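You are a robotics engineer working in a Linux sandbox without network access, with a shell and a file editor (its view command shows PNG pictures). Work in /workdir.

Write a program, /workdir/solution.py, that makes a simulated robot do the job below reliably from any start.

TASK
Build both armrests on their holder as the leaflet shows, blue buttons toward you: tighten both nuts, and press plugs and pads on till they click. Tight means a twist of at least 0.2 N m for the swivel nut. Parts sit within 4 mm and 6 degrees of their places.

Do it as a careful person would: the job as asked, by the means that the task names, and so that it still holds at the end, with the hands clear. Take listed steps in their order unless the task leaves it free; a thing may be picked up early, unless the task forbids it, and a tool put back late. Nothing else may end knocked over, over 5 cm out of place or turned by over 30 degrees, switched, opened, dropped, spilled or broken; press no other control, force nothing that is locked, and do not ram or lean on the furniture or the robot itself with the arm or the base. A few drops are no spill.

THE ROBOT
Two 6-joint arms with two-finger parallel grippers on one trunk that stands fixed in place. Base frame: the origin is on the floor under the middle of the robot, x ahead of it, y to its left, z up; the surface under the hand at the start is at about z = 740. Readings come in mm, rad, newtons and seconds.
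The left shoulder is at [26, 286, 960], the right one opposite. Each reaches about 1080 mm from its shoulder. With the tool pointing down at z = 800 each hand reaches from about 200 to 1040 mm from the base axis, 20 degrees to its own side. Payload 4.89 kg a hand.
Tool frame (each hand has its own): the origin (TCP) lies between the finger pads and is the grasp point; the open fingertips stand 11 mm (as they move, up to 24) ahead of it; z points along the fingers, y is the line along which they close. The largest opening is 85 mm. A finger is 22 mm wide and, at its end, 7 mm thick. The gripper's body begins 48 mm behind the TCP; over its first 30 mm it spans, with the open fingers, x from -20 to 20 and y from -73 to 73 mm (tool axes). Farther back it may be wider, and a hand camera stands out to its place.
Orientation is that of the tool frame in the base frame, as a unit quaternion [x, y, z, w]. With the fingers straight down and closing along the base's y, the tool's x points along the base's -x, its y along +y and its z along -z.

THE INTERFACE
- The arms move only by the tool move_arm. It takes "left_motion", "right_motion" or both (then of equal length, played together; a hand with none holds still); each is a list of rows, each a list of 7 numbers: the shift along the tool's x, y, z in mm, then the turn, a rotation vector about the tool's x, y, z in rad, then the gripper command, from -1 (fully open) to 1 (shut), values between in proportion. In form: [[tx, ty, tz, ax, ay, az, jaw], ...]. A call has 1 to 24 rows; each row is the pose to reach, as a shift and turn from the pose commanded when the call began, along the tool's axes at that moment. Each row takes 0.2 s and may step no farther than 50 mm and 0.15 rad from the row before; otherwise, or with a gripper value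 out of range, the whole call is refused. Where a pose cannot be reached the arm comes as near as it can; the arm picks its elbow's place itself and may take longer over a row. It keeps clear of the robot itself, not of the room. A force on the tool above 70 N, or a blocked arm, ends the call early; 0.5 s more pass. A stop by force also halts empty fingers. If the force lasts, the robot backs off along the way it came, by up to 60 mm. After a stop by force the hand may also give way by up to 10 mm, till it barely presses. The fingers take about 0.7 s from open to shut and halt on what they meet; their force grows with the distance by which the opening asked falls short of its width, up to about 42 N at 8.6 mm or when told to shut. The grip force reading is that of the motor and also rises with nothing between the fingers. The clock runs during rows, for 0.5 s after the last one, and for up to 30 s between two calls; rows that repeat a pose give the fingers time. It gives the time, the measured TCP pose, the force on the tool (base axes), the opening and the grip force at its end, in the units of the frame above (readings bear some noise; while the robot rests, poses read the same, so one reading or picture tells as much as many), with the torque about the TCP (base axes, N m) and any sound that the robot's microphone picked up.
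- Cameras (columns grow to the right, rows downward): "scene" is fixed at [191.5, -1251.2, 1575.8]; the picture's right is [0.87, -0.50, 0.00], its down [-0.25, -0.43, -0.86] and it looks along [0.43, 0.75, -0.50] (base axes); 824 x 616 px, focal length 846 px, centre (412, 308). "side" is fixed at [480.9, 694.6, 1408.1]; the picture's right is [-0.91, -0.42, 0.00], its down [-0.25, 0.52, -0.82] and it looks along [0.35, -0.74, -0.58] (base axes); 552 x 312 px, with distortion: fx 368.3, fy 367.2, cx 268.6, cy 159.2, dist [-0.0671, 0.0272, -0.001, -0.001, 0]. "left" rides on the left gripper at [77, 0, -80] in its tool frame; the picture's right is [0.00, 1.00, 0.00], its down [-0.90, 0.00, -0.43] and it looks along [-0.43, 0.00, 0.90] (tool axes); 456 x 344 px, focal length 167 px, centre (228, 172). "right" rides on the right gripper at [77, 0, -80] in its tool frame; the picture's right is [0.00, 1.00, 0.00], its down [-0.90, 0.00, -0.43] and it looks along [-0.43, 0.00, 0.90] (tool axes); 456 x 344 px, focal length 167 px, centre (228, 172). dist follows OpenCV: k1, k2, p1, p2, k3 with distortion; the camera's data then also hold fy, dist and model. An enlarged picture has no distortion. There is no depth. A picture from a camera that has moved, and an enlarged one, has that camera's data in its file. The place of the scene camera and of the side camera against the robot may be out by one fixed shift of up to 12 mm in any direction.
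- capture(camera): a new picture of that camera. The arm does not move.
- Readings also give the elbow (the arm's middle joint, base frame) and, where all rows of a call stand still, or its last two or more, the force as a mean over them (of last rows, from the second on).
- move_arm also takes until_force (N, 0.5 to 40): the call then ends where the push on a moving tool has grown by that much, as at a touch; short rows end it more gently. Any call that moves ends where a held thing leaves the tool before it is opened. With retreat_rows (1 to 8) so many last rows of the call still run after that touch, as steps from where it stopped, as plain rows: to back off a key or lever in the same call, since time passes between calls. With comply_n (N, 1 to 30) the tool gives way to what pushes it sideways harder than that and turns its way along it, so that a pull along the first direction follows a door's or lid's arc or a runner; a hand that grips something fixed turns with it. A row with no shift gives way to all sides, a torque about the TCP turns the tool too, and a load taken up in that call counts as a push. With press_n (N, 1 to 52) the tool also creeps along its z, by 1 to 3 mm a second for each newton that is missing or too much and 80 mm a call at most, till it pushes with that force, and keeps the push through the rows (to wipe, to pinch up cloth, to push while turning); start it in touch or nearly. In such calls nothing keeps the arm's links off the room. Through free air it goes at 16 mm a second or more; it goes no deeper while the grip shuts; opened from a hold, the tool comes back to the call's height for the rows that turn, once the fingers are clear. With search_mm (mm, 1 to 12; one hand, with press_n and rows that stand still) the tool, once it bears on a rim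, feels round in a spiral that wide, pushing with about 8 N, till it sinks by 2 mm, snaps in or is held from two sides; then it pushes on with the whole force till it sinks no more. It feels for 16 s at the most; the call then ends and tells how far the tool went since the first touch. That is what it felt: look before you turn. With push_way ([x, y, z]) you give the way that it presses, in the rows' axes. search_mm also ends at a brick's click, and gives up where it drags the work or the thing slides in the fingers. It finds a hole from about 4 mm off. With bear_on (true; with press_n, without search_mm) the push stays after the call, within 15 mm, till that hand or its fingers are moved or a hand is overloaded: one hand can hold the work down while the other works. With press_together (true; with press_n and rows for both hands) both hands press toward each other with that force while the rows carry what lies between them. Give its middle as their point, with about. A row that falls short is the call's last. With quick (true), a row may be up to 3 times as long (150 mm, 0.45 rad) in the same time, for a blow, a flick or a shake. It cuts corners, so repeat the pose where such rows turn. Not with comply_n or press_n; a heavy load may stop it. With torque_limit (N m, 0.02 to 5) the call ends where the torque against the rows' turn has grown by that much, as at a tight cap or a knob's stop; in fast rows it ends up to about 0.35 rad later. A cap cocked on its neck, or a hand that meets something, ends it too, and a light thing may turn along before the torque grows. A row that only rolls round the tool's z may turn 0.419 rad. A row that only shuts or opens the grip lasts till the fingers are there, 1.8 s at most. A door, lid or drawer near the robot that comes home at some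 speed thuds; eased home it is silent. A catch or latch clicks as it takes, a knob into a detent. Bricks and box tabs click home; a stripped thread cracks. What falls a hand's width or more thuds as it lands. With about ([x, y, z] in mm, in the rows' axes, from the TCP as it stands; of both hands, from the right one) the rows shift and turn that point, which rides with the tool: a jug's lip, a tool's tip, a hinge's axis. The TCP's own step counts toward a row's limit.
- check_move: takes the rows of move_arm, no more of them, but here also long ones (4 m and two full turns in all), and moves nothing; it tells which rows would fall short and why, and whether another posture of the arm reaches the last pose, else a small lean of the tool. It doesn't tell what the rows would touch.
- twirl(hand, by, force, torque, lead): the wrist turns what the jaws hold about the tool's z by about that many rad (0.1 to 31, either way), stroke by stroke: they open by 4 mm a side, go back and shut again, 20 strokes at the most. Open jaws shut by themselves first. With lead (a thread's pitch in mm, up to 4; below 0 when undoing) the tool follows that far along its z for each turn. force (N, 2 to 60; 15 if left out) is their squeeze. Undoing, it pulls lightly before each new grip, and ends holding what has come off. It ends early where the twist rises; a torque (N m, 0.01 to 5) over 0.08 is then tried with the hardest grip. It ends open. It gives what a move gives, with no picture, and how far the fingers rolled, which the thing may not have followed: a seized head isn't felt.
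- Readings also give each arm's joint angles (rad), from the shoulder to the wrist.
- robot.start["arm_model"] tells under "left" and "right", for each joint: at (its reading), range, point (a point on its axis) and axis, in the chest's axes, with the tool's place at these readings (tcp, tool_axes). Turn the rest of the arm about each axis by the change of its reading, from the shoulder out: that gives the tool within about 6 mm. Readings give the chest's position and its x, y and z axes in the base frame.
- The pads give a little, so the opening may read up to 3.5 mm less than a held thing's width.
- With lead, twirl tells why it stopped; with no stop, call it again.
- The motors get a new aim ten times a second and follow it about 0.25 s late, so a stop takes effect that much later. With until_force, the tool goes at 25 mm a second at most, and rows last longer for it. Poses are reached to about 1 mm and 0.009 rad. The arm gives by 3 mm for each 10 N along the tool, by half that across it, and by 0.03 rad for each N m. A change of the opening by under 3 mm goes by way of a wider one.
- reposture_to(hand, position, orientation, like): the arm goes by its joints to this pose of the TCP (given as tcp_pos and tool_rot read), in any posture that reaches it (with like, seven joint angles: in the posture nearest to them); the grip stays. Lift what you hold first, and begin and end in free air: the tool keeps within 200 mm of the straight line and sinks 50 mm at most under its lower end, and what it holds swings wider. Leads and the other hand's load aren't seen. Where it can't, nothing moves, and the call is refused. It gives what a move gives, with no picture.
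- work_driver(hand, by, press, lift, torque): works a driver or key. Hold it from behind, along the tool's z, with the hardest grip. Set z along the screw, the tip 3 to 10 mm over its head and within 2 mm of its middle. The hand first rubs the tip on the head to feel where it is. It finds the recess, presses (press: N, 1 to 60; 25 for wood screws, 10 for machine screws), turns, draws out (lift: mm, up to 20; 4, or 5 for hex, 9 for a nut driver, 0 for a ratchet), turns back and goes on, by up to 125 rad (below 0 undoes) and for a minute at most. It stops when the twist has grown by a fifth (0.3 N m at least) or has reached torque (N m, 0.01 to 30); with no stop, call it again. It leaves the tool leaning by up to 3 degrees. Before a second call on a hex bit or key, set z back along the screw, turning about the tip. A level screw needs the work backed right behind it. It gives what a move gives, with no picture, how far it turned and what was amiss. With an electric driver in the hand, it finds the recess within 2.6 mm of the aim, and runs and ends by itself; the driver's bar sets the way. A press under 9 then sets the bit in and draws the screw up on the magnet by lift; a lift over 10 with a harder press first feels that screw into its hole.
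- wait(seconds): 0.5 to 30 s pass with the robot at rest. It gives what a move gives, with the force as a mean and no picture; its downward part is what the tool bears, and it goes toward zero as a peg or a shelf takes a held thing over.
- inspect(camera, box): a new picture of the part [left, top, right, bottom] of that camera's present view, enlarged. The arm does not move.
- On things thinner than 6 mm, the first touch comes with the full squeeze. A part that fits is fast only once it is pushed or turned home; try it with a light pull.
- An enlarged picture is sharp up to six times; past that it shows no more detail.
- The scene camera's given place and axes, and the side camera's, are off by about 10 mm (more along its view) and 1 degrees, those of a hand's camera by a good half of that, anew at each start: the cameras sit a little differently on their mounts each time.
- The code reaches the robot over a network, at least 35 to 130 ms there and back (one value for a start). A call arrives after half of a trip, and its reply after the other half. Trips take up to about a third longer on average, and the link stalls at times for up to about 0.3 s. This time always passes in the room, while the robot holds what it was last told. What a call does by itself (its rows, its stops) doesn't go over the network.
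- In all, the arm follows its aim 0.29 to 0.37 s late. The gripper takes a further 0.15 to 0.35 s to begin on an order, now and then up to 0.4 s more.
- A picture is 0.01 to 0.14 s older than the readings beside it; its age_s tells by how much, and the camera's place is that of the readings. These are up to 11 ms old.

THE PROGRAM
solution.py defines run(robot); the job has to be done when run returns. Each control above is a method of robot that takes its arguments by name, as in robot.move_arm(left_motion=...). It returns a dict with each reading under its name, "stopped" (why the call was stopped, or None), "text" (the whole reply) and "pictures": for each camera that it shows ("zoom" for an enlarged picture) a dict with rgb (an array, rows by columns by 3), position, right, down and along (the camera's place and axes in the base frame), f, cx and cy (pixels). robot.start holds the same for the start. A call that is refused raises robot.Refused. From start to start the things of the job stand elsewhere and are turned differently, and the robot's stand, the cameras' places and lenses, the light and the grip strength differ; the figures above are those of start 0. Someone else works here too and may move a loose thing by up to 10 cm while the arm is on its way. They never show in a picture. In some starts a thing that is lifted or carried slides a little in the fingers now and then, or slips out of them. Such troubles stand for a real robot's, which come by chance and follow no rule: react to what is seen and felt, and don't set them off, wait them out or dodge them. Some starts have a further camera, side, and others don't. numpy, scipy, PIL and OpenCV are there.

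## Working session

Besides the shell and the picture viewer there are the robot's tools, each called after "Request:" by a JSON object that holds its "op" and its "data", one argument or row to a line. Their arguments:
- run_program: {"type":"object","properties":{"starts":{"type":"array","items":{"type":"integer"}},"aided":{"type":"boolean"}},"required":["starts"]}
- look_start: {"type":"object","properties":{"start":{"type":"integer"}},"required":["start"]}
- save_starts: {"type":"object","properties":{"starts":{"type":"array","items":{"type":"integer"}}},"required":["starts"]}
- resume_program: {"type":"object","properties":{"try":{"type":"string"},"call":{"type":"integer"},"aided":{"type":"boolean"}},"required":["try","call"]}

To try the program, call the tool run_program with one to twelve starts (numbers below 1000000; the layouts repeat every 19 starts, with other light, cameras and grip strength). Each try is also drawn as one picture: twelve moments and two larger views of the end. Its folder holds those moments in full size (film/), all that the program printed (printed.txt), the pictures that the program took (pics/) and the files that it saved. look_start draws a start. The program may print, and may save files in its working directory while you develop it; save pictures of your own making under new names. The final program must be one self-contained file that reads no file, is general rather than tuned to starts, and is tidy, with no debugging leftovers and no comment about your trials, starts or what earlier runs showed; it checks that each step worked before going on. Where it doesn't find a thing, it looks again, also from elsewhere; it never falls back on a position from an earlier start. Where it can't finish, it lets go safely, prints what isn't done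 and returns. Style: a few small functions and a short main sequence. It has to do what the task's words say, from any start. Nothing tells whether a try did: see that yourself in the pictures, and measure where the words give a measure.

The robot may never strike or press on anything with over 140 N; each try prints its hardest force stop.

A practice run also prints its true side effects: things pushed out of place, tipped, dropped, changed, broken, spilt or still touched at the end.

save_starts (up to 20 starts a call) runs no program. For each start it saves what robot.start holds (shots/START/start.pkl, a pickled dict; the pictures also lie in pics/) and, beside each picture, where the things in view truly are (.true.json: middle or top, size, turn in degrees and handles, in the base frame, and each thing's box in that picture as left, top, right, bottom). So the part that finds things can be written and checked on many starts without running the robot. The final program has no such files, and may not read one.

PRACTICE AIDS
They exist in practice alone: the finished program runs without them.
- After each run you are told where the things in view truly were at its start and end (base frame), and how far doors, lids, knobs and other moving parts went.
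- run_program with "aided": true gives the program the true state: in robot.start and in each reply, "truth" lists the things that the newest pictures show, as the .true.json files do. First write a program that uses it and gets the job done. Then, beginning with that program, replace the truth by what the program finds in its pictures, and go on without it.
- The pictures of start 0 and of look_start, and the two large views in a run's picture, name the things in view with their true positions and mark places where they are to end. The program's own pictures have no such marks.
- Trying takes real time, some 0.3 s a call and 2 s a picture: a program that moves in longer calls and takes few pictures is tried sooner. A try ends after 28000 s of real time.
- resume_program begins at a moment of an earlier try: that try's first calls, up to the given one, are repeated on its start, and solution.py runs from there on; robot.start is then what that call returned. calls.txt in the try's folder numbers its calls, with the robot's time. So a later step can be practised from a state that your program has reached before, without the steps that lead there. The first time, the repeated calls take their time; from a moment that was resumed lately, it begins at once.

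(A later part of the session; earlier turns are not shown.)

```bash
cd /workdir; cat src/c_view.py src/d_arm.py
```

```text
# ---------------------------------------------------------------- seeing

def edge_field(rgb):
    """Edge strength, with the edge's direction doubled, as two channels."""
    rgb = rgb.astype(np.float32)
    grey = rgb.mean(2, keepdims=True)
    smooth = cv2.GaussianBlur(grey + 2 * (rgb - grey), (0, 0), 0.8)
    Z = ((cv2.Scharr(smooth, -1, 1, 0) + 1j * cv2.Scharr(smooth, -1, 0, 1)) ** 2).mean(-1) / 1024
    Z /= (cv2.GaussianBlur(grey, (0, 0), 8) + 30) ** 2
    Z /= (np.abs(Z) + 0.02 ** 2) ** 0.8
    Z = np.dstack([Z.real, Z.imag]).astype(np.float32)
    return 2.5 * (Z - cv2.GaussianBlur(Z, (0, 0), 3))


def doubled(normal):
    return np.c_[normal[:, 0] ** 2 - normal[:, 1] ** 2, 2 * normal[:, 0] * normal[:, 1]]


class View:
    """A picture and its camera's pose, corrected by the camera's mount."""

    def __init__(self, picture, mount):
        axes = np.array([picture["right"], picture["down"], picture["along"]]).T
        self.given = placed(picture["position"], Rotation.from_matrix(axes))
        self.T = self.given @ mount
        self.focal, self.centre = picture["f"], np.array([picture["cx"], picture["cy"]]) - 0.5
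        self.rgb = np.asarray(picture["rgb"])
        self.field, self.unknown = edge_field(self.rgb), np.ones(self.rgb.shape[:2], np.uint8)

    def project(self, points, T=np.eye(4)):
        q = apply(inv(self.T) @ T, points)
        return self.centre + self.focal * q[..., :2] / np.maximum(q[..., 2:], 1)

    def holds(self, pixels):
        return ((pixels > 3) & (pixels < np.array(self.rgb.shape[1::-1]) - 4)).all(-1)

    def shows(self, name, T):
        return self.holds(self.project(SHAPES[name].skin, T)).mean() > 0.3

    def explain(self, thing):
        """Wipes out the edges of a known thing; of the leaflet, its drawings too."""
        shape = SHAPES[thing.name]
        pixels = self.project(shape.points[shape.visible((inv(thing.T) @ self.T)[:3, 3])], thing.T).round().astype(np.int32)
        if thing.name == "leaflet":
            cv2.fillConvexPoly(self.unknown, cv2.convexHull(pixels), 0)
        for pixel in pixels[self.holds(pixels)].tolist():
            cv2.circle(self.unknown, pixel, 2, 0, -1)
        self.field *= self.unknown[..., None]

    def crop(self, T, area):
        """Wipes out the edges beyond an area of the table, which is given in the frame T."""
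        pixels = np.indices(self.unknown.shape)[::-1].transpose(1, 2, 0)
        rays = np.dstack([(pixels - self.centre) / self.focal, np.ones(self.unknown.shape)]) @ self.T[:3, :3].T
        points = apply(inv(T), self.T[:3, 3] + rays * (TABLE - self.T[2, 3]) / rays[..., 2:].clip(None, -0.01))[..., :2]
        self.unknown *= ((points > area[0]) & (points < area[1])).all(-1)
        self.field *= self.unknown[..., None]

    def match(self, shape, T, reach):
        """For the shape's visible edge points: the nearest picture edge, its normal, a weight and its strength."""
        seen = shape.visible((inv(T) @ self.T)[:3, 3])
        points = shape.points[seen]
        pixels = self.project(points, T)
        along = self.project(points + shape.tangent[seen], T) - pixels
        normal = unit(along) @ [[0, 1], [-1, 0]]
        steps = np.arange(-reach - 1, reach + 1.01, 0.2)
        probes = (pixels + steps[:, None, None] * normal).astype(np.float32)
        edge = (cv2.remap(self.field, probes, None, cv2.INTER_LINEAR) * doubled(normal)).sum(-1)
        peak = (edge[1:-1] > edge[:-2]) & (edge[1:-1] >= edge[2:])
        edge = edge[1:-1] * peak * np.exp(-0.5 * (steps[1:-1, None] / reach) ** 2)
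        weight = shape.weight[seen] * norm(along, axis=1) * self.holds(pixels) / 3
        return points, pixels + steps[edge.argmax(0) + 1, None] * normal, normal, weight, edge.max(0).clip(0, 1)


def refine(scene, sigma, reaches):
    """Fits x, of prior spread sigma, so that the (view, shape, pose) of scene(x) lie on the pictures' edges."""
    sigma = np.array(sigma, float)
    x, free = np.zeros(len(sigma)), np.flatnonzero(sigma)
    for reach in reaches:
        found = [view.match(shape, T, reach) for view, shape, T in scene(x)]

        def misfit(x):
            return np.concatenate([((view.project(points, T) - pixels) * normal).sum(1)
                                   for (view, _, T), (points, pixels, normal, _, _) in zip(scene(x), found)])

        length, strength = (np.concatenate([match[k] for match in found]) for k in (3, 4))
        error = misfit(x)
        slope = np.array([(misfit(x + d) - error) / 0.01 for d in 0.01 * np.eye(len(x))[free]])
        step, prior = np.zeros(len(free)), sigma[free] ** -2
        for _ in range(5):
            weighted = slope * length * strength / (1 + ((error + step @ slope) / (0.4 * reach)) ** 2)
            step = -np.linalg.solve(weighted @ slope.T + np.diag(prior), weighted @ error + prior * x[free])
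        x[free] += step
    return x, length @ strength / (length.sum() + 1e-9)


def fit(views, name, T, sigma, reaches=(6, 4, 2.5, 1.5, 1.5)):
    """Refines a thing's pose by shifts and turns in the base's axes; gives it with a score."""
    shape = SHAPES[name]
    pivot = pose(*apply(T, shape.middle))
    local = inv(pivot) @ T
    x, score = refine(lambda x: [(view, shape, pivot @ pose(*x) @ local) for view in views], sigma, reaches)
    return pivot @ pose(*x) @ local, score


def from_above(views, corner, size, cell, z):
    """The views' edges, laid on a level grid at height z and averaged."""
    total, count = np.zeros((*size, 2), np.float32), np.full(size, 0.3, np.float32)
    grid = np.dstack([corner + cell * np.indices(size)[::-1].transpose(1, 2, 0), np.full(size, z)])
    for view in views:
        pixels = view.project(grid).astype(np.float32)
        inside = view.holds(pixels)
        if inside.any():
            box = tuple(slice(i.min(), i.max() + 1) for i in np.nonzero(inside))
            blur = 0.4 * cell * view.focal / (view.T[2, 3] - z)
            flat = cv2.remap(cv2.GaussianBlur(view.rgb, (0, 0), blur), pixels[box], None, cv2.INTER_LINEAR,
                             borderMode=cv2.BORDER_REPLICATE)
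            unknown = cv2.remap(view.unknown, pixels[box], None, cv2.INTER_NEAREST)
            total[box] += edge_field(flat) * (inside[box] * unknown)[..., None]
            count += inside
    return total / count[..., None]


def candidates(views, name, groups, area, number):
    """The poses in the area at which the thing's outline, seen from above, matches best: that number of them, and
    the best in each group of its ways to lie."""
    shape, found = SHAPES[name], []
    cell = np.clip(shape.radius / 16, 1.5, 5)
    rim = int(shape.radius / cell) + 2
    rows, columns = ((area[1] - area[0])[::-1] / cell).astype(int)
    level = lru_cache(None)(lambda k: from_above(views, area[0] - rim * cell, (rows + 2 * rim, columns + 2 * rim),
                                                 cell, TABLE + 2 * cell * k))
    strength = lru_cache(None)(lambda k, turn: level(k) @ np.float32([np.cos(turn * np.pi / 6), np.sin(turn * np.pi / 6)]))
    for rests in groups:
        best, which = np.zeros((rows, columns), np.float32), np.zeros((rows, columns), int)
        for index, rest in enumerate(rests):
            seen = shape.visible(apply(inv(rest), [0, 0, 3000]))
            along = shape.tangent[seen] @ rest[:2, :3].T
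            weight = np.cumsum(shape.weight[seen] * norm(along, axis=1))
            picks = np.searchsorted(weight, (np.arange(80) + 0.5) / 80 * weight[-1])
            total = np.zeros_like(best)
            for (x, y, z), (u, v) in zip(apply(rest, shape.points[seen[picks]]), along[picks]):
                edges = strength(round((z - TABLE) / (2 * cell)), round(np.arctan2(u, -v) * 12 / np.pi) % 12)
                total += edges[rim + round(y / cell):, rim + round(x / cell):][:rows, :columns]
            which[total > best] = index
            best = np.maximum(best, total)
        peaks = sorted(map(tuple, np.argwhere((best == maximum_filter(best, 11)) & (best > 0))), key=lambda peak: -best[peak])
        found += [(-best[peak], rank, pose(*(area[0] + cell * np.array(peak[::-1]))) @ rests[which[peak]])
                  for rank, peak in enumerate(peaks[:number])]
    found.sort(key=lambda guess: guess[0])
    return [T for k, (_, rank, T) in enumerate(found) if k < number or rank == 0]


def colour(view, name, T):
    """A thing's lightness, redness and yellowness against the table around it."""
    mask = np.zeros(view.rgb.shape[:2], np.uint8)
    cv2.fillConvexPoly(mask, cv2.convexHull(view.project(SHAPES[name].solids[0][2], T).round().astype(np.int32)), 1)
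    if not 0 < mask.mean() < 0.9:
        return np.zeros(3)
    inside, around = (np.log(view.rgb[where][::3] + 20.0) @ [[1 / 3, 1, 0], [1 / 3, -1, 1], [1 / 3, 0, -1]]
                      for where in (mask > 0, cv2.dilate(mask, np.ones((141, 141))) > mask))
    return np.median(inside, 0) - np.r_[np.median(around[:, 0]), np.percentile(around[:, 1:], 25, axis=0)]

# ---------------------------------------------------------------- moving

OPEN = 85.0
CAMERA = placed([77, 0, -80], Rotation.from_matrix([[0, -0.9022, -0.4312], [1, 0, 0], [0, -0.4312, 0.9022]]))


def fingertip(opening):
    """How far the fingertips stand ahead of the TCP."""
    return np.sqrt(57.5 ** 2 - (opening / 2 - 5.5) ** 2) - 33


@lru_cache(None)
def hand_balls(opening):
    """Rows of x, y, z and radius that cover the gripper and its camera, in the tool's frame."""
    y, z = opening / 2, fingertip(opening)
    finger = [(x, y + out, z - back, 2.5) for x in (-11, 0, 11) for out in (0, 7) for back in (2.5, 12, 22)]
    finger += [(0, y + 13, z - 32, 14), (0, y / 2 + 36, z - 56, 20), (0, 52, -72, 23)]
    finger += [(x, out, -56, 8) for x in (-12, 0, 12) for out in (0, 14, 28)]
    body = [(0, 0, -back, 42) for back in (105, 140, 175, 210, 270)]
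    body += [(-36, 0, -100, 26), (82, 0, -97, 26), (50, 0, -115, 18)]
    return np.r_[finger, np.multiply(finger, [1, -1, 1, 1]), body]


def posture(side, T):
    """For tool poses: the reach to spare, the arm's bearing, the last joint's angle and points along the links."""
    shoulder = np.array([60, 420 * side, 960])
    wrist = T[..., :3, 3] - 242 * T[..., :3, 2]
    x, y = wrist[..., 0] - shoulder[0], wrist[..., 1] - shoulder[1]
    bearing = np.arctan2(y, x) + np.arcsin(134 * side / np.hypot(x, y).clip(135))
    across = np.stack([-np.sin(bearing), np.cos(bearing), 0 * bearing], -1)
    ahead = unit(np.cross(T[..., :3, 2], across))
    roll = np.arctan2((T[..., :3, 1] * ahead).sum(-1), -(T[..., :3, 0] * ahead).sum(-1))
    bend = wrist - 100 * ahead
    end = bend + 134 * side * across
    span = norm(end - shoulder, axis=-1)
    rise = np.sqrt((817 ** 2 - span ** 2).clip(0))[..., None] / 2
    elbow = (shoulder + end) / 2 + rise * np.cross(unit(end - shoulder), across)
    links = [wrist, (wrist + bend) / 2, bend, (bend + end) / 2] + [end + (elbow - end) * k / 7 for k in (-0.8, *range(8))]
    return 817 - span, np.degrees(bearing), np.degrees(roll), np.stack(links, -2)


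def within_reach(side, T):
    """The poses, drawn toward the shoulder as far as the arm needs."""
    T = np.array(T)
    for _ in range(4):
        lack = (2 - posture(side, T)[0]).clip(0)
        T[..., :2, 3] -= lack[..., None] * unit(T[..., :2, 3] - [60, 420 * side])
    return T


def sweep(side, A, B):
    """Closely spaced poses from A to B, turning the way round that the wrist allows."""
    start = Rotation.from_matrix(A[:3, :3])
    turn = Rotation.from_matrix(B[:3, :3]) * start.inv()
    yaw = 2 * np.arctan2(*turn.as_quat()[2:])
    swing = (Rotation.from_rotvec([0, 0, -yaw]) * turn).as_rotvec()
    _, bearing, roll, _ = posture(side, np.array([A, B]))
    yaw += 2 * np.pi * round((np.diff(bearing - roll)[0] - np.degrees(yaw)) / 360)
    shift = B[:3, 3] - A[:3, 3]
    share = np.linspace(0, 1, 2 + int(max(norm(shift) / 12, np.hypot(yaw, norm(swing)) / 0.04)))[:, None]
    path = np.tile(A, (len(share), 1, 1))
    path[:, :3, 3] += share * shift
    path[:, :3, :3] = (Rotation.from_rotvec(share * [0, 0, yaw]) * Rotation.from_rotvec(share * swing) * start).as_matrix()
    return within_reach(side, path)


def gaps(side, poses, opening, things, load=None):
    """For tool poses: the room left over the table, that of the arm's thick parts alone, and to each thing (up to 25)."""
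    local = hand_balls(round(opening))
    if load is not None:
        local = np.r_[local, np.c_[load, np.zeros(len(load))]]
    links = posture(side, poses)[3]
    centres = np.concatenate([local[:, :3] @ poses[:, :3, :3].transpose(0, 2, 1) + poses[:, None, :3, 3], links], 1)
    radii = np.r_[local[:, 3], np.full(links.shape[1], 50)]
    height = centres[..., 2] - radii - TABLE
    room = np.vstack([height.min(1), height[:, radii > 15].min(1), np.full((len(things), len(poses)), 25.0)])
    for row, thing in zip(room[2:], things):
        shape = SHAPES[thing.name]
        which, ball = np.nonzero(height < apply(thing.T, shape.skin)[:, 2].max() + 30 - TABLE)
        inside = apply(inv(thing.T), centres[which, ball])
        outside = norm((np.abs(inside - shape.middle) - shape.half).clip(0), axis=1)
        near = outside - radii[ball] < 25
        distance = np.maximum(shape.distance(inside[near]), np.where(outside[near] > 0, outside[near], -99))
        np.minimum.at(row, which[near], distance - radii[ball[near]])
    return room


def route(side, A, B, opening, things, load=None):
    """The lowest clear way from A to B, as three legs: up, across and down; or None."""
    @lru_cache(None)
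    def climb(at_end, rise):
        low = B if at_end else A
        leg = sweep(side, low, within_reach(side, raised(low, rise)))
        room = gaps(side, leg, opening, things, load)
        return leg if (room >= np.minimum(room[:, :1], 4) - 0.5).all() else None

    rises, tight = (0, 25, 55, 100, 160, 240, 330), None
    for first, last in sorted(product(rises, rises), key=lambda pair: sum(pair) + max(pair)):
        up, down = climb(False, first), climb(True, last)
        if up is not None and down is not None:
            across = sweep(side, up[-1], down[-1])
            room, gained = gaps(side, across, opening, things, load), 3 * np.arange(len(across))
            if room.min() > 22:
                return [up, across, down[::-1]]
            if not tight and (room > np.minimum(room[:, :1] + gained, room[:, -1:] + gained[::-1]).clip(None, 9) - 0.5).all():
                tight = [up, across, down[::-1]]
                if len(across) < 5:
                    break
    return tight


class Arm:
    def __init__(self, robot, name, side):
        self.robot, self.name, self.side = robot, name, side
        self.opening, self.mount, self.heard = OPEN, np.eye(4), ""
        self.read(robot.start)
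        self.aim = self.T

    def read(self, reply):
        self.T = placed(reply[self.name + "_tcp_pos"], Rotation.from_quat(reply[self.name + "_tool_rot"]))
        self.width, self.force = reply[self.name + "_grip_width"], np.array(reply[self.name + "_ft_force"])
        self.heard += "".join(line for line in reply["text"].splitlines() if line.startswith("heard"))
        return reply

    def play(self, poses, **options):
        """Runs the poses as rows, and tells whether they ran without a stop."""
        for k in range(0, len(poses), 20):
            batch = poses[k:k + 20]
            rows = [[*twist(inv(self.aim) @ T).tolist(), float(1 - 2 * self.opening / OPEN)] for T in batch]
            if self.read(self.robot.move_arm(**{self.name + "_motion": rows}, **options))["stopped"]:
                self.aim = self.T
                return False
            self.aim = batch[-1]
        self.aim = between(self.aim, self.T, 1 if {"press_n", "comply_n"} & set(options) else 0.35)
        return True

    def follow(self, legs, step=45, rest=0, **options):
        """Runs along closely spaced poses in rows of up to step mm, pausing between the legs."""
        poses, last = [], self.aim
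        for leg in (leg for leg in legs if len(legs) == 1 or not np.allclose(leg[0], leg[-1], atol=0.01)):
            poses += poses[-1:]
            for T, following in zip(leg, [*leg[1:], None]):
                jump = None if following is None else twist(inv(last) @ following)
                if jump is None or norm(jump[:3]) > step or norm(jump[3:]) > 0.13:
                    count = int(np.ceil(norm(T[:3, 3] - last[:3, 3]) / step))
                    poses += [between(last, T, k / count) for k in range(1, count)] + [T]
                    last = T
        return self.play(poses + [last] * (rest or not poses), **options)

    def go(self, goal, step=45, rest=0, **options):
        return self.follow([sweep(self.side, self.aim, goal)], step, rest, **options)

    def grip(self, opening):
        self.opening = min(opening, OPEN)
        return self.play([self.aim])

    def view(self, point, radius):
        """A picture of the hand's camera, enlarged to show that far round the point."""
        q = apply(inv(self.T @ CAMERA), point)
        half = np.array([228 / 172, 1]) * np.clip(167 * radius * norm(q) / q[2] ** 2, 29, 172)
        centre = np.clip([228, 172] + 167 * q[:2] / q[2], half, [456, 344] - half)
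        reply = self.robot.inspect(camera=self.name, box=[*(centre - half).tolist(), *(centre + half).tolist()])
        return View(reply["pictures"]["zoom"], self.mount)


def sight_pose(side, point, distance, turn=0, lean=-10, off=8):
    """A tool pose whose camera sees the point beside the fingers; it leans outward as far as reach needs."""
    bearing = np.degrees(np.arctan2(point[1] - 420 * side, point[0] - 60)) + 8 * side
    T = pose(0, 0, 0, bearing + turn, 180 - lean - off) @ pose(z=-distance) @ pose(pitch=off) @ inv(pose(*CAMERA[:3, 3]))
    options = [pose(*point, bearing, -more) @ pose(yaw=-bearing) @ T for more in range(0, 62, 2)]
    return next((T for T in options if posture(side, T)[0] > 10), within_reach(side, options[-1]))
```

```bash
cd /workdir; cat src/e_find.py src/f_plan.py
```

```text
# ---------------------------------------------------------------- finding things

WORKTOP = np.array([[-403, -643], [400, 643]])  # round the holder
UPRIGHT = ((0, 0),)


def rests(name, tilts, step=6, floor=0.0):
    """The thing lying that high over the table with its middle over the origin, at each of the tilts and all turns."""
    shape, poses = SHAPES[name], []
    for tilt in tilts:
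        T = pose(0, 0, 0, 0, *tilt)
        T[:3, 3] = [*-apply(T, shape.middle)[:2], TABLE + floor - any(tilt) * apply(T, shape.points)[:, 2].min()]
        turns = KINDS[name].turns if name in KINDS and not any(tilt) else 1
        poses += [pose(yaw=yaw) @ T for yaw in np.arange(0, 360 / turns, step)]
    return poses


def grouped_rests(name, tilts, step, floor):
    return [group for tilt in tilts for group in np.array_split(rests(name, [tilt], step, floor), 4 if any(tilt) else 1)]


def is_upright(T):
    return T[2, 2] > 0.9


def stands(thing):
    """Whether a part stands upright on the table itself."""
    return thing.T[2, 2] > 0.995 and thing.T[2, 3] < TABLE + 4


def spread(name, T, shift, rise=0.0, tilt=0.0):
    """How far a fit may move a thing; a round one that stands upright has no turn to find."""
    return shift, shift, rise, shift * (not (name in KINDS and KINDS[name].turns == ROUND and abs(T[2, 2]) > 0.9)), tilt, tilt


def likeness(view, name, T):
    """How well the picture shows that thing there, by its outline and its colour."""
    _, _, _, length, strength = view.match(SHAPES[name], T, 1.5)
    score = length @ strength / (length.sum() + 1e-9)
    score *= min(1, 1.3 * view.holds(view.project(SHAPES[name].skin, T)).mean())
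    if name in KINDS:
        tint = np.array(KINDS[name].tint)
        slack = [0.25 + abs(tint[2]), 0.11, 0.14] + 0.38 * np.abs(tint)
        off = colour(view, name, T) - tint
        off[0] *= off[0] < 0 or tint[0] < 0
        score /= 1 + ((off / slack) ** 6).sum()
    return score


def judge(views, name, T):
    """Fits a thing in the views that show it, and gives its pose and its likeness in the best of them."""
    views = [view for view in views if view.shows(name, T)]
    if not views:
        return T, 0.0
    T, _ = fit(views, name, T, spread(name, T, 4), (4, 2.5, 1.5, 1.5))
    return T, max(likeness(view, name, T) for view in views)


def twins(name, T):
    """Poses that are easily taken for this one: a tall part turned about, a flat part turned over."""
    if name in ("sleeve", "column"):
        pivot = pose(*apply(T, SHAPES[name].middle))
        return [pivot @ pose(yaw=180) @ inv(pivot) @ T]
    pivot = pose(*SHAPES[name].solids[0][2].mean(0))
    return [T @ pivot @ pose(roll=180) @ inv(pivot)] * ((0, 180) in KINDS[name].falls)


def overlaps(thing, things):
    return any((SHAPES[other.name].distance(apply(inv(other.T) @ thing.T, SHAPES[thing.name].skin)) < 0).mean() > 0.15
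               for other in things)


def clearance(points, things):
    """How far the points stay from the things; below zero if they stick in one."""
    return min(SHAPES[thing.name].distance(apply(inv(thing.T), points)).min() for thing in things)


def in_sight(view, point, things):
    return clearance(point + np.linspace(15, 260, 50)[:, None] * unit(view.T[:3, 3] - point), things) > 0


def search(views, name, tilts, area, floor=0.0):
    """The likely poses of a part, each with its likeness, the best first."""
    guesses = candidates(views, name, grouped_rests(name, tilts, 6 if len(tilts) == 1 else 10, floor), area, 8)
    guesses += [twin for T in guesses[:3] for twin in twins(name, T) if abs(twin[2, 2] - T[2, 2]) < 0.1]
    found = []
    for T, score in sorted((judge(views, name, T) for T in guesses), key=lambda guess: -guess[1]):
        if all(norm(apply(T - other, SHAPES[name].middle)) > 15 for other, _ in found):
            found.append((T, score))
    return found


def find_leaflet(views, holder):
    turned = [pose(z=TABLE, yaw=yaw) @ pose(x=-100) for yaw in range(-24, 25, 2)]
    guesses = candidates(views, "leaflet", [turned], holder.middle[:2] + [[180, -250], [480, 250]], 12)
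    return max((fit([view for view in views if view.holds(view.project(SHAPES["leaflet"].skin, T)).any()],
                    "leaflet", T, (10, 10, 0, 3), (9, 6, 4, 2, 1.5)) for T in guesses), key=lambda guess: guess[1])


# ---------------------------------------------------------------- planning

SLACK = 12.0


@dataclass
class Move:
    """A part's way to a goal. The tool's pose in the part's frame is pick at first, and grasp once it is squeezed."""
    cost: float
    side: int
    thing: Thing
    goal: np.ndarray
    pick: np.ndarray
    grasp: np.ndarray
    width: float

    def way(self, start, end, things):
        """The route of the tool while it holds the part, or None."""
        load = apply(inv(self.grasp), SHAPES[self.thing.name].skin)
        return route(self.side, start, end, self.width, [other for other in things if other is not self.thing], load)


def backed(T, share=1.0):
    """The pose from which the hand goes in to T, and to which it withdraws."""
    return raised(T, 25 * share) @ pose(z=-50 * share)


@lru_cache(None)
def grasps(name, awkward):
    """For each pinch of a part: its width, the tool's poses before and after the squeeze, and their costs."""
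    kind, found = KINDS[name], []
    options = np.array(list(product((0, 180) if kind.turns == 1 else (0,), (-5, 5, *range(-180, 180, 10)),
                                    (0, -7, 7, -14, 14), (1, 0.7, 0.45), (0, -4, 4, -7, 7) if awkward else (0,))))
    for rank, (x, z, turn, width, depth) in enumerate(kind.pinches):
        poses = np.array([[pose(x, 0, z, turn + yaw, 180 - lean, askew * k) @ pose(aside, 0, share * depth - fingertip(width))
                           for yaw, lean, askew, share, aside in options] for k in (1, 0)])
        found.append((width, *poses, 3 * rank + options[:, 2:] ** 2 @ [0.07, 0, 0.15] + 12 * (1 - options[:, 3])))
    return found


def alike(name, T):
    """All poses in which the part looks as it does at T."""
    return np.array([T @ pose(yaw=360 * k / KINDS[name].turns) for k in range(KINDS[name].turns)])


def visits(poses, rise):
    """Poses that the hand passes when it goes in to these and lifts from them."""
    return np.array([poses, raised(poses, rise), backed(poses, 0.4), backed(poses)])


def strain(side, poses, rise, cost, opening):
    """The costs of these tool poses, raised by how awkward they are; infinite where the arm can't take them."""
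    lean, balls = np.degrees(np.arccos(-poses[..., 2, 2].clip(-1, 1))), hand_balls(round(opening))
    cost = np.where((lean < 76) & (np.abs(poses[..., 2, 1]) < 0.35), cost + 0.15 * lean, np.inf)
    up = poses[cost < np.inf][:, 2]
    cost[cost < np.inf] += np.where((up[:, :3] @ balls[:, :3].T - balls[:, 3]).min(1) + up[:, 3] > TABLE + 0.8, 0, np.inf)
    spare, _, roll, _ = posture(side, visits(poses[cost < np.inf], rise))
    roll = np.abs(roll).max(0)
    cost[cost < np.inf] += np.where((spare.min(0) > 4) & (roll < 166), (roll / 120) ** 2, np.inf)
    return cost


def crowding(side, poses, rise, cost, opening, things):
    """The costs of these tool poses, raised by what stands near; infinite where the hand would touch something."""
    cost, possible = cost.copy(), cost < np.inf
    passed = np.r_[visits(poses[possible], rise), [within_reach(side, raised(poses[possible], up)) for up in (75, 130)]]
    room = gaps(side, passed.reshape(-1, 4, 4), opening, things).reshape(2 + len(things), len(passed), -1).min(1)
    cost[possible] += np.where(room.min(0) > 0.8, ((14 - room[1:]).clip(0) ** 2).sum(0) / 20, np.inf)
    return cost


def pinch_move(side, thing, pinch, goals, things, rise, limit):
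    """The easiest move by this arm and pinch, if there is one that costs less than the limit."""
    width, before, after, cost = pinch
    others, best = [other for other in things if other is not thing], None
    starts, distance = alike(thing.name, thing.T), norm(goals[:, :3, 3] - thing.middle, axis=1, keepdims=True)
    picks = starts[:, None] @ before
    lever = np.abs(np.cross(thing.middle - picks[..., :3, 3], picks[..., :3, 1])[..., 2])
    taking = strain(side, picks, 30, cost + 0.15 * lever, width + SLACK)
    keep = taking.min(0) < limit
    before, after, picks, taking = before[keep], after[keep], picks[:, keep], taking[:, keep]
    places = goals[:, None] @ after
    placing = strain(side, places, rise, 0.01 * (distance - distance.min()), width + SLACK)
    least = taking.min(0) + placing.min(0)
    for batch in np.array_split(least.argsort(), len(least) // 20 + 1):
        if not (least[batch] < limit).any():
            break
        first = crowding(side, picks[:, batch], 30, taking[:, batch], width + SLACK, things)
        hopeful = np.where(first.min(0) + placing[:, batch] < limit, placing[:, batch], np.inf)
        last = crowding(side, places[:, batch], rise, hopeful, width + SLACK, others)
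        total = first.min(0) + last.min(0)
        if total.min() < limit:
            k, limit = total.argmin(), total.min()
            turn = inv(thing.T) @ starts[first[:, k].argmin()]
            best = Move(limit, side, thing, goals[last[:, k].argmin()] @ inv(turn),
                        turn @ before[batch[k]], turn @ after[batch[k]], width)
    return best


def plan(thing, goals, things, failures, rise=20):
    """The easiest move of a part to one of the goals, coming down from that high; or None. Grips that failed cost more."""
    best, outline = None, apply(thing.T, SHAPES[thing.name].points[::5])
    awkward = not is_upright(thing.T) or clearance(outline, [other for other in things if other is not thing]) < 8
    for (width, before, after, cost), side in product(grasps(thing.name, awkward), (1, -1)):
        pinch = width, before, after, cost + 10 * failures[thing.name, side, width]
        move = pinch_move(side, thing, pinch, np.array(goals), things, rise, best.cost if best else np.inf)
        if move and move.way(thing.T @ move.pick, raised(move.goal, rise) @ move.grasp, things):
            best = move
    return best


def free_spots(thing, things, side):
    """Places on the table, near the part, that have room for it and for the hand of that side."""
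    holder, radius = next(other for other in things if other.name == "holder"), SHAPES[thing.name].radius
    (near, right), (_, left) = WORKTOP + np.array([[1], [-1]]) * (radius + 30)
    spots = apply(holder.T, list(product(np.arange(near, 150, 25), np.arange(right, left, 25), [10])))
    reach = norm(spots[:, :2] - [60, 420 * side], axis=1)
    cost = np.abs(norm(spots - thing.middle, axis=1) - 100) + 20 * (np.abs(reach - 630) - 170).clip(0)
    for other in things:
        if other is not thing:
            points = apply(other.T, SHAPES[other.name].skin)
            room = norm(spots[:, None, :2] - points[:, :2], axis=-1).min(1)
            tall = points[:, 2].max() > TABLE + 60 or other is holder
            cost += 10 * (max(radius + 35, 130 * tall) - room).clip(0) + 1e4 * (room < radius + 8)
    chosen = []
    for spot in spots[np.argsort(cost)[:(cost < 1e4).sum()]]:
        if len(chosen) < 3 and all(norm(spot - other) > 110 for other in chosen):
            chosen.append(spot)
    return [pose(*spot[:2]) for spot in chosen]


def restaging(thing, things, failures, side):
    """A move to a free spot within that side's reach. It stands the part upright or, failing that, turns it as far
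    that way as the hand can; the last few mm may be left for it to fall."""
    name, spots, around = thing.name, free_spots(thing, things, side), range(0, 360, 30)
    wishes = [(UPRIGHT, range(-60, 61, 30), 0), (UPRIGHT, around, 0)]
    if not is_upright(thing.T):
        tilts = [angle for angle in (0, 45, 60, 75, 90) if angle == 0 or thing.T[2, 2] < -0.5]
        wishes += [({(angle, 0), (0, angle)}, around, floor) for angle in tilts for floor in (0, 4, 9) if angle or floor]
    moves = (plan(thing, [spot @ pose(yaw=yaw) @ rest for spot, yaw, rest in product(spots, yaws, rests(name, tilts, 360, floor))],
                  things, failures) for tilts, yaws, floor in wishes if spots)
    return next(filter(None, moves), None)


def shoving(thing, things):
    """The arm's side and the tool's first and last pose for pushing a part, with shut fingers, to where it has more room."""
    skin, others = apply(thing.T, SHAPES[thing.name].skin), [other for other in things if other is not thing]
    tools = np.array([pose(z=3 + 11 * np.sin(np.radians(abs(lean))), yaw=yaw, pitch=180 - lean) @ pose(z=-fingertip(0))
                      for yaw in range(0, 360, 30) for lean in (-40, -20, 0, 20, 40, 55)])
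    best, least = None, np.inf
    for length, heading in product((100, 50), range(0, 360, 20)):
        way = pose(yaw=heading)[:3, 0]
        end = thing.middle + (length - 10) * way
        if min(clearance(skin + k * way + [0, 0, 3], others) for k in range(10, length, 10)) < 0:
            continue
        behind = thing.middle + way * (((skin - thing.middle) @ way).min() - 14)
        path = np.array([pose(*(behind + k * way)[:2], max(skin[:, 2].min(), TABLE)) @ tools for k in range(0, length + 1, 25)])
        for side in (1, -1):
            cost = 0.05 * abs(norm(end[:2] - [60, 420 * side]) - 560) - 0.4 * min(clearance(end[None] + [0, 0, 70], others), 200)
            cost = strain(side, path[-1], 30, strain(side, path[0], 30, np.full(len(tools), cost - length), 0), 0)
            for poses, obstacles in ((path[0], things), (path[-1], others)):
                cost = crowding(side, poses, 30, np.where(cost < least, cost, np.inf), 0, obstacles)
            for k in cost.argsort()[:5]:
                if cost[k] < least and gaps(side, path[:, k], 0, others).min() > 0.8:
                    best, least = (side, path[0, k], path[-1, k]), cost[k]
    return best
```

```bash
cd /workdir; cat src/g_bench.py
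```

```text
# ---------------------------------------------------------------- looking about

SPOTS = np.array([(x, y, 0) for k, y in enumerate(range(-520, 521, 260)) for x in (-260, -20, 220)[::(-1) ** k]])
SEARCH_ORDER = "pad", "sleeve", "column", "plate", "collar", "disc", "nut", "spacer", "latch", "plug"


class Bench:
    """The two arms, and what is known of the things on the table."""

    def __init__(self, robot):
        self.arms = {1: Arm(robot, "left", 1), -1: Arm(robot, "right", -1)}
        self.fixed, self.loose, self.built = {}, [], {}
        self.vetted, self.fastened, self.failures = set(), set(), Counter()

    def things(self):
        return [*self.fixed.values(), *self.loose, *self.built.values()]

    def missing(self):
        return [name for name in SEARCH_ORDER if sum(thing.name == name for thing in self.things()) < 2]

    def due(self, name):
        """Which loose part of that name goes to which side."""
        parts = sorted((thing for thing in self.loose if thing.name == name), key=lambda thing: thing.middle[1])
        return dict(zip((side for side in (-1, 1) if (name, side) not in self.built), parts))

    def nearest_arm(self, point):
        return self.arms[1 if point[1] > 0 else -1]

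    def ledges(self, point, radius):
        """The heights over the table of the faces on which a part may lie that close to the point."""
        near = [thing for thing in (self.fixed["holder"], *self.built.values())
                if norm((thing.middle - point)[:2]) < norm(SHAPES[thing.name].half[:2]) + radius]
        return sorted({0} | {round(thing.T[2, 3] + z - TABLE) for thing in near for z in SHAPES[thing.name].ledges})

    def seat(self, name, side):
        """A part's place in the armrest of that side, lined up with its base as that was last seen."""
        kind, holder = KINDS[name], self.fixed["holder"].T
        base = inv(holder) @ self.built[kind.base, side].T if (kind.base, side) in self.built else pose(y=95 * side)
        yaw = np.degrees(np.arctan(base[1, 0] / base[0, 0])) + 180 * (name == "column" and side < 0)
        return holder @ pose(*base[:2, 3], kind.height, yaw) @ pose(x=kind.ahead)


def drive(bench, arm, goal):
    legs = route(arm.side, arm.aim, goal, arm.opening, bench.things())
    if not (legs and arm.follow(legs, rest=2)):
        raise Setback("the arm's way is not clear")


def parked(arm):
    return pose(420, 500 * arm.side, 1080, 0, 180)


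def park(bench, arm):
    if norm(arm.aim - parked(arm)) > 10:
        drive(bench, arm, parked(arm))


def travel(bench, arm, goal, opening=None):
    """Takes an empty hand to the goal, once the other arm has made room."""
    park(bench, bench.arms[-arm.side])
    if opening is not None:
        arm.opening = min(arm.opening, opening)
    drive(bench, arm, goal)
    if opening is not None and opening > arm.opening:
        arm.grip(opening)


def look(bench, arm, point, distance, radius, angles=((0, -10),)):
    """Views of the point from each (turn, lean) at which the hand has room."""
    views = []
    for angle in angles:
        goal = sight_pose(arm.side, point, distance, *angle)
        if gaps(arm.side, goal[None], arm.opening, bench.things()).min() > 15:
            travel(bench, arm, goal)
            views.append(arm.view(point, radius))
    return views


def calibrate(bench, arm, T):
    """Fits the camera's mount and the holder's pose together; gives that pose and a score."""
    views = look(bench, arm, T[:3, 3], 340, 140, ((0, 30, 5), (80, 0, 15), (0, -20, 15), (-80, 0, 10)))
    views += look(bench, arm, T[:3, 3], 600, 140, ((0, 10, 5),))

    def attempt(mount):
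        def scene(x):
            for view in views:
                view.T = view.given @ mount @ pose(*x[:6])
            return [(view, SHAPES["holder"], T @ pose(*x[6:])) for view in views]

        x, score = refine(scene, (4, 4, 4, 1, 1, 1, 10, 10, 0.3, 3), (20, 14, 9, 6, 4, 2.5, 1.5, 1.5))
        return mount @ pose(*x[:6]), T @ pose(x[6], x[7], 0, x[9]), score

    arm.mount, T, score = max(map(attempt, (pose(), pose(7, 7), pose(7, -7), pose(-7, 7), pose(-7, -7))), key=lambda guess: guess[2])
    return T, score


def find_holder(bench):
    """Finds the holder and calibrates both hand cameras on it."""
    turned = [pose(z=TABLE, yaw=yaw) for yaw in range(-90, 90, 5)]
    for x, y in ((800, -50), (800, 50), (750, -250), (750, 200), (600, -50)):
        arm = bench.nearest_arm((x, y))
        view, = look(bench, arm, np.array([x, y, TABLE]), 520, 220)
        guesses = [fit([view], "holder", T, (5, 5, 0, 3), (4, 3, 2, 1.5))
                   for T in candidates([view], "holder", [turned], np.array([[x - 200.0, y - 250], [x + 200, y + 250]]), 5)]
        T, _ = max(guesses, key=lambda guess: guess[1] * (colour(view, "holder", guess[0])[2] > 0.06))
        T, score = calibrate(bench, arm, T)
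        if score > 0.3:
            other, score = calibrate(bench, bench.arms[-arm.side], T)
            if score > 0.3 and norm(T - other) < 2.5:
                bench.fixed["holder"] = Thing("holder", between(T, other, 0.5))
                return
    raise Setback("the holder is not to be found")


def survey(bench, spots):
    """Views of spots on the table, which are given in the holder's frame."""
    points = apply(bench.fixed["holder"].T, spots)
    return [view for point in points for view in look(bench, bench.nearest_arm(point), point, 480, 200)]


def explain(views, things):
    for view, thing in product(views, things):
        view.explain(thing)


def explain_all(bench, views):
    """Leaves only those edges in the views that lie on the table and belong to nothing known."""
    explain(views, bench.things())
    for view in views:
        view.crop(bench.fixed["holder"].T, WORKTOP)


def examine(bench, name, point, hints=()):
    """Looks from three sides for a part that lies near the point in any way, and notes it if it is there."""
    shape, things = SHAPES[name], bench.things()
    span = max(45, 0.8 * shape.radius)
    views = look(bench, bench.nearest_arm(point), point, 300 + shape.radius, 10 + span + shape.radius, ((0, -10), (70, 20), (-70, 20)))
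    explain_all(bench, views)

    def rated(T, rise=0.0, tilt=0.0):
        seeing = [view for view in views if in_sight(view, apply(T, shape.middle), things)]
        if not seeing:
            return 0, T
        T, _ = fit(seeing, name, T, spread(name, T, 4, rise, tilt), (8, 5, 3, 2, 1.5, 1.5))
        score, outline = sum(likeness(view, name, T) for view in seeing) / max(len(seeing), 1.4), apply(T, shape.points[::3])
        supported = -3.5 < min(outline[:, 2].min() - TABLE, clearance(outline, things)) < 3
        return score - 0.04 * bool(tilt) - 0.1 * (not supported), T

    floors = [z for z in bench.ledges(point, span) if -20 < point[2] - TABLE - z < shape.radius + 15]
    groups = [group for floor in floors for group in grouped_rests(name, UPRIGHT + KINDS[name].falls, 6, floor)]
    guesses = candidates(views, name, groups, point[:2] + [[-span], [span]], 8) if views else []
    guesses = sorted(map(rated, [*guesses, *hints]), key=lambda guess: -guess[0])[:4]
    guesses += [rated(T, 8, 10) for _, T in guesses]
    guesses += [rated(twin, *free) for _, T in guesses for twin in twins(name, T) for free in ((), (8, 10))]
    score, T = max(guesses, key=lambda guess: guess[0], default=(0, None))
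    if score > 0.22:
        bench.loose.append(Thing(name, T))


def take_stock(bench):
    """Surveys the table for the leaflet and the parts, which all stand upright at first."""
    views, holder = survey(bench, SPOTS), bench.fixed["holder"]
    explain(views, [holder])
    T, score = find_leaflet(views, holder)
    if score < 0.2:
        T, score = find_leaflet(views + survey(bench, np.array([(300, y, 0) for y in (-200, 0, 200)])), holder)
    bench.fixed["leaflet"] = Thing("leaflet", T)
    explain(views, [bench.fixed["leaflet"]])
    for name in SEARCH_ORDER:
        for T, score in search(views, name, UPRIGHT, holder.middle[:2] + WORKTOP)[:4]:
            if name in bench.missing() and score > 0.28 and not overlaps(Thing(name, T), bench.things()):
                bench.loose.append(Thing(name, T))
                explain(views, bench.loose[-1:])
    if bench.missing():
        update(bench, survey(bench, SPOTS * [1, 0.85, 0] + [80, 130, 0]))


def update(bench, views, area=WORKTOP, floors=(0,)):
    """Forgets the parts that the views show to be gone, and searches the views for those that are missing."""
    for thing in list(bench.loose):
        others = [other for other in bench.things() if other is not thing]
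        seeing = [view for view in views if view.holds(view.project(SHAPES[thing.name].skin, thing.T)).all()
                  and in_sight(view, thing.middle, others)]
        if seeing and judge(seeing, thing.name, thing.T)[1] < 0.17:
            bench.loose.remove(thing)
            examine(bench, thing.name, thing.middle, [thing.T])
    explain_all(bench, views)
    for name, floor in product(bench.missing(), floors):
        if name in bench.missing():
            found = search(views, name, UPRIGHT + KINDS[name].falls, bench.fixed["holder"].middle[:2] + area, floor)
            found = [(T, score) for T, score in found if not overlaps(Thing(name, T), [*bench.loose, *bench.built.values()])]
            for (T, score), least in zip(found, (0.17 if floor else 0.11, 0.17, 0.17)):
                if name in bench.missing() and score > least:
                    examine(bench, name, Thing(name, T).middle, [T])
        explain(views, bench.loose)


def search_armrests(bench):
    """Looks all round the armrests for parts that have fallen on them or on the holder."""
    for side in (-1, 1):
        point = apply(bench.fixed["holder"].T, [0, 95 * side, 70])
        if bench.missing():
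            floors = bench.ledges(point, 0)
            views = look(bench, bench.arms[side], point, 380, 170, ((0, -15), (75, 25), (0, 30), (-75, 25)))
            update(bench, views, np.array([[-150, -150], [150, 150]]) + [0, 95 * side], sorted({*floors[:3], *floors[-3:]}))


def look_again(bench, point):
    """Looks over the table round the point, then farther and from elsewhere as long as a part is missing."""
    here = apply(inv(bench.fixed["holder"].T), point) * [1, 1, 0]
    update(bench, survey(bench, np.array([here, *sorted(SPOTS, key=lambda spot: norm(spot - here))[:3]])))
    if norm(here) < 300:
        search_armrests(bench)
    for spots in (SPOTS, SPOTS * [1, 0.85, 0] + [80, 130, 0], SPOTS * [1, 0.85, 0] - [80, 130, 0]):
        if bench.missing():
            update(bench, survey(bench, spots))
    search_armrests(bench)
```

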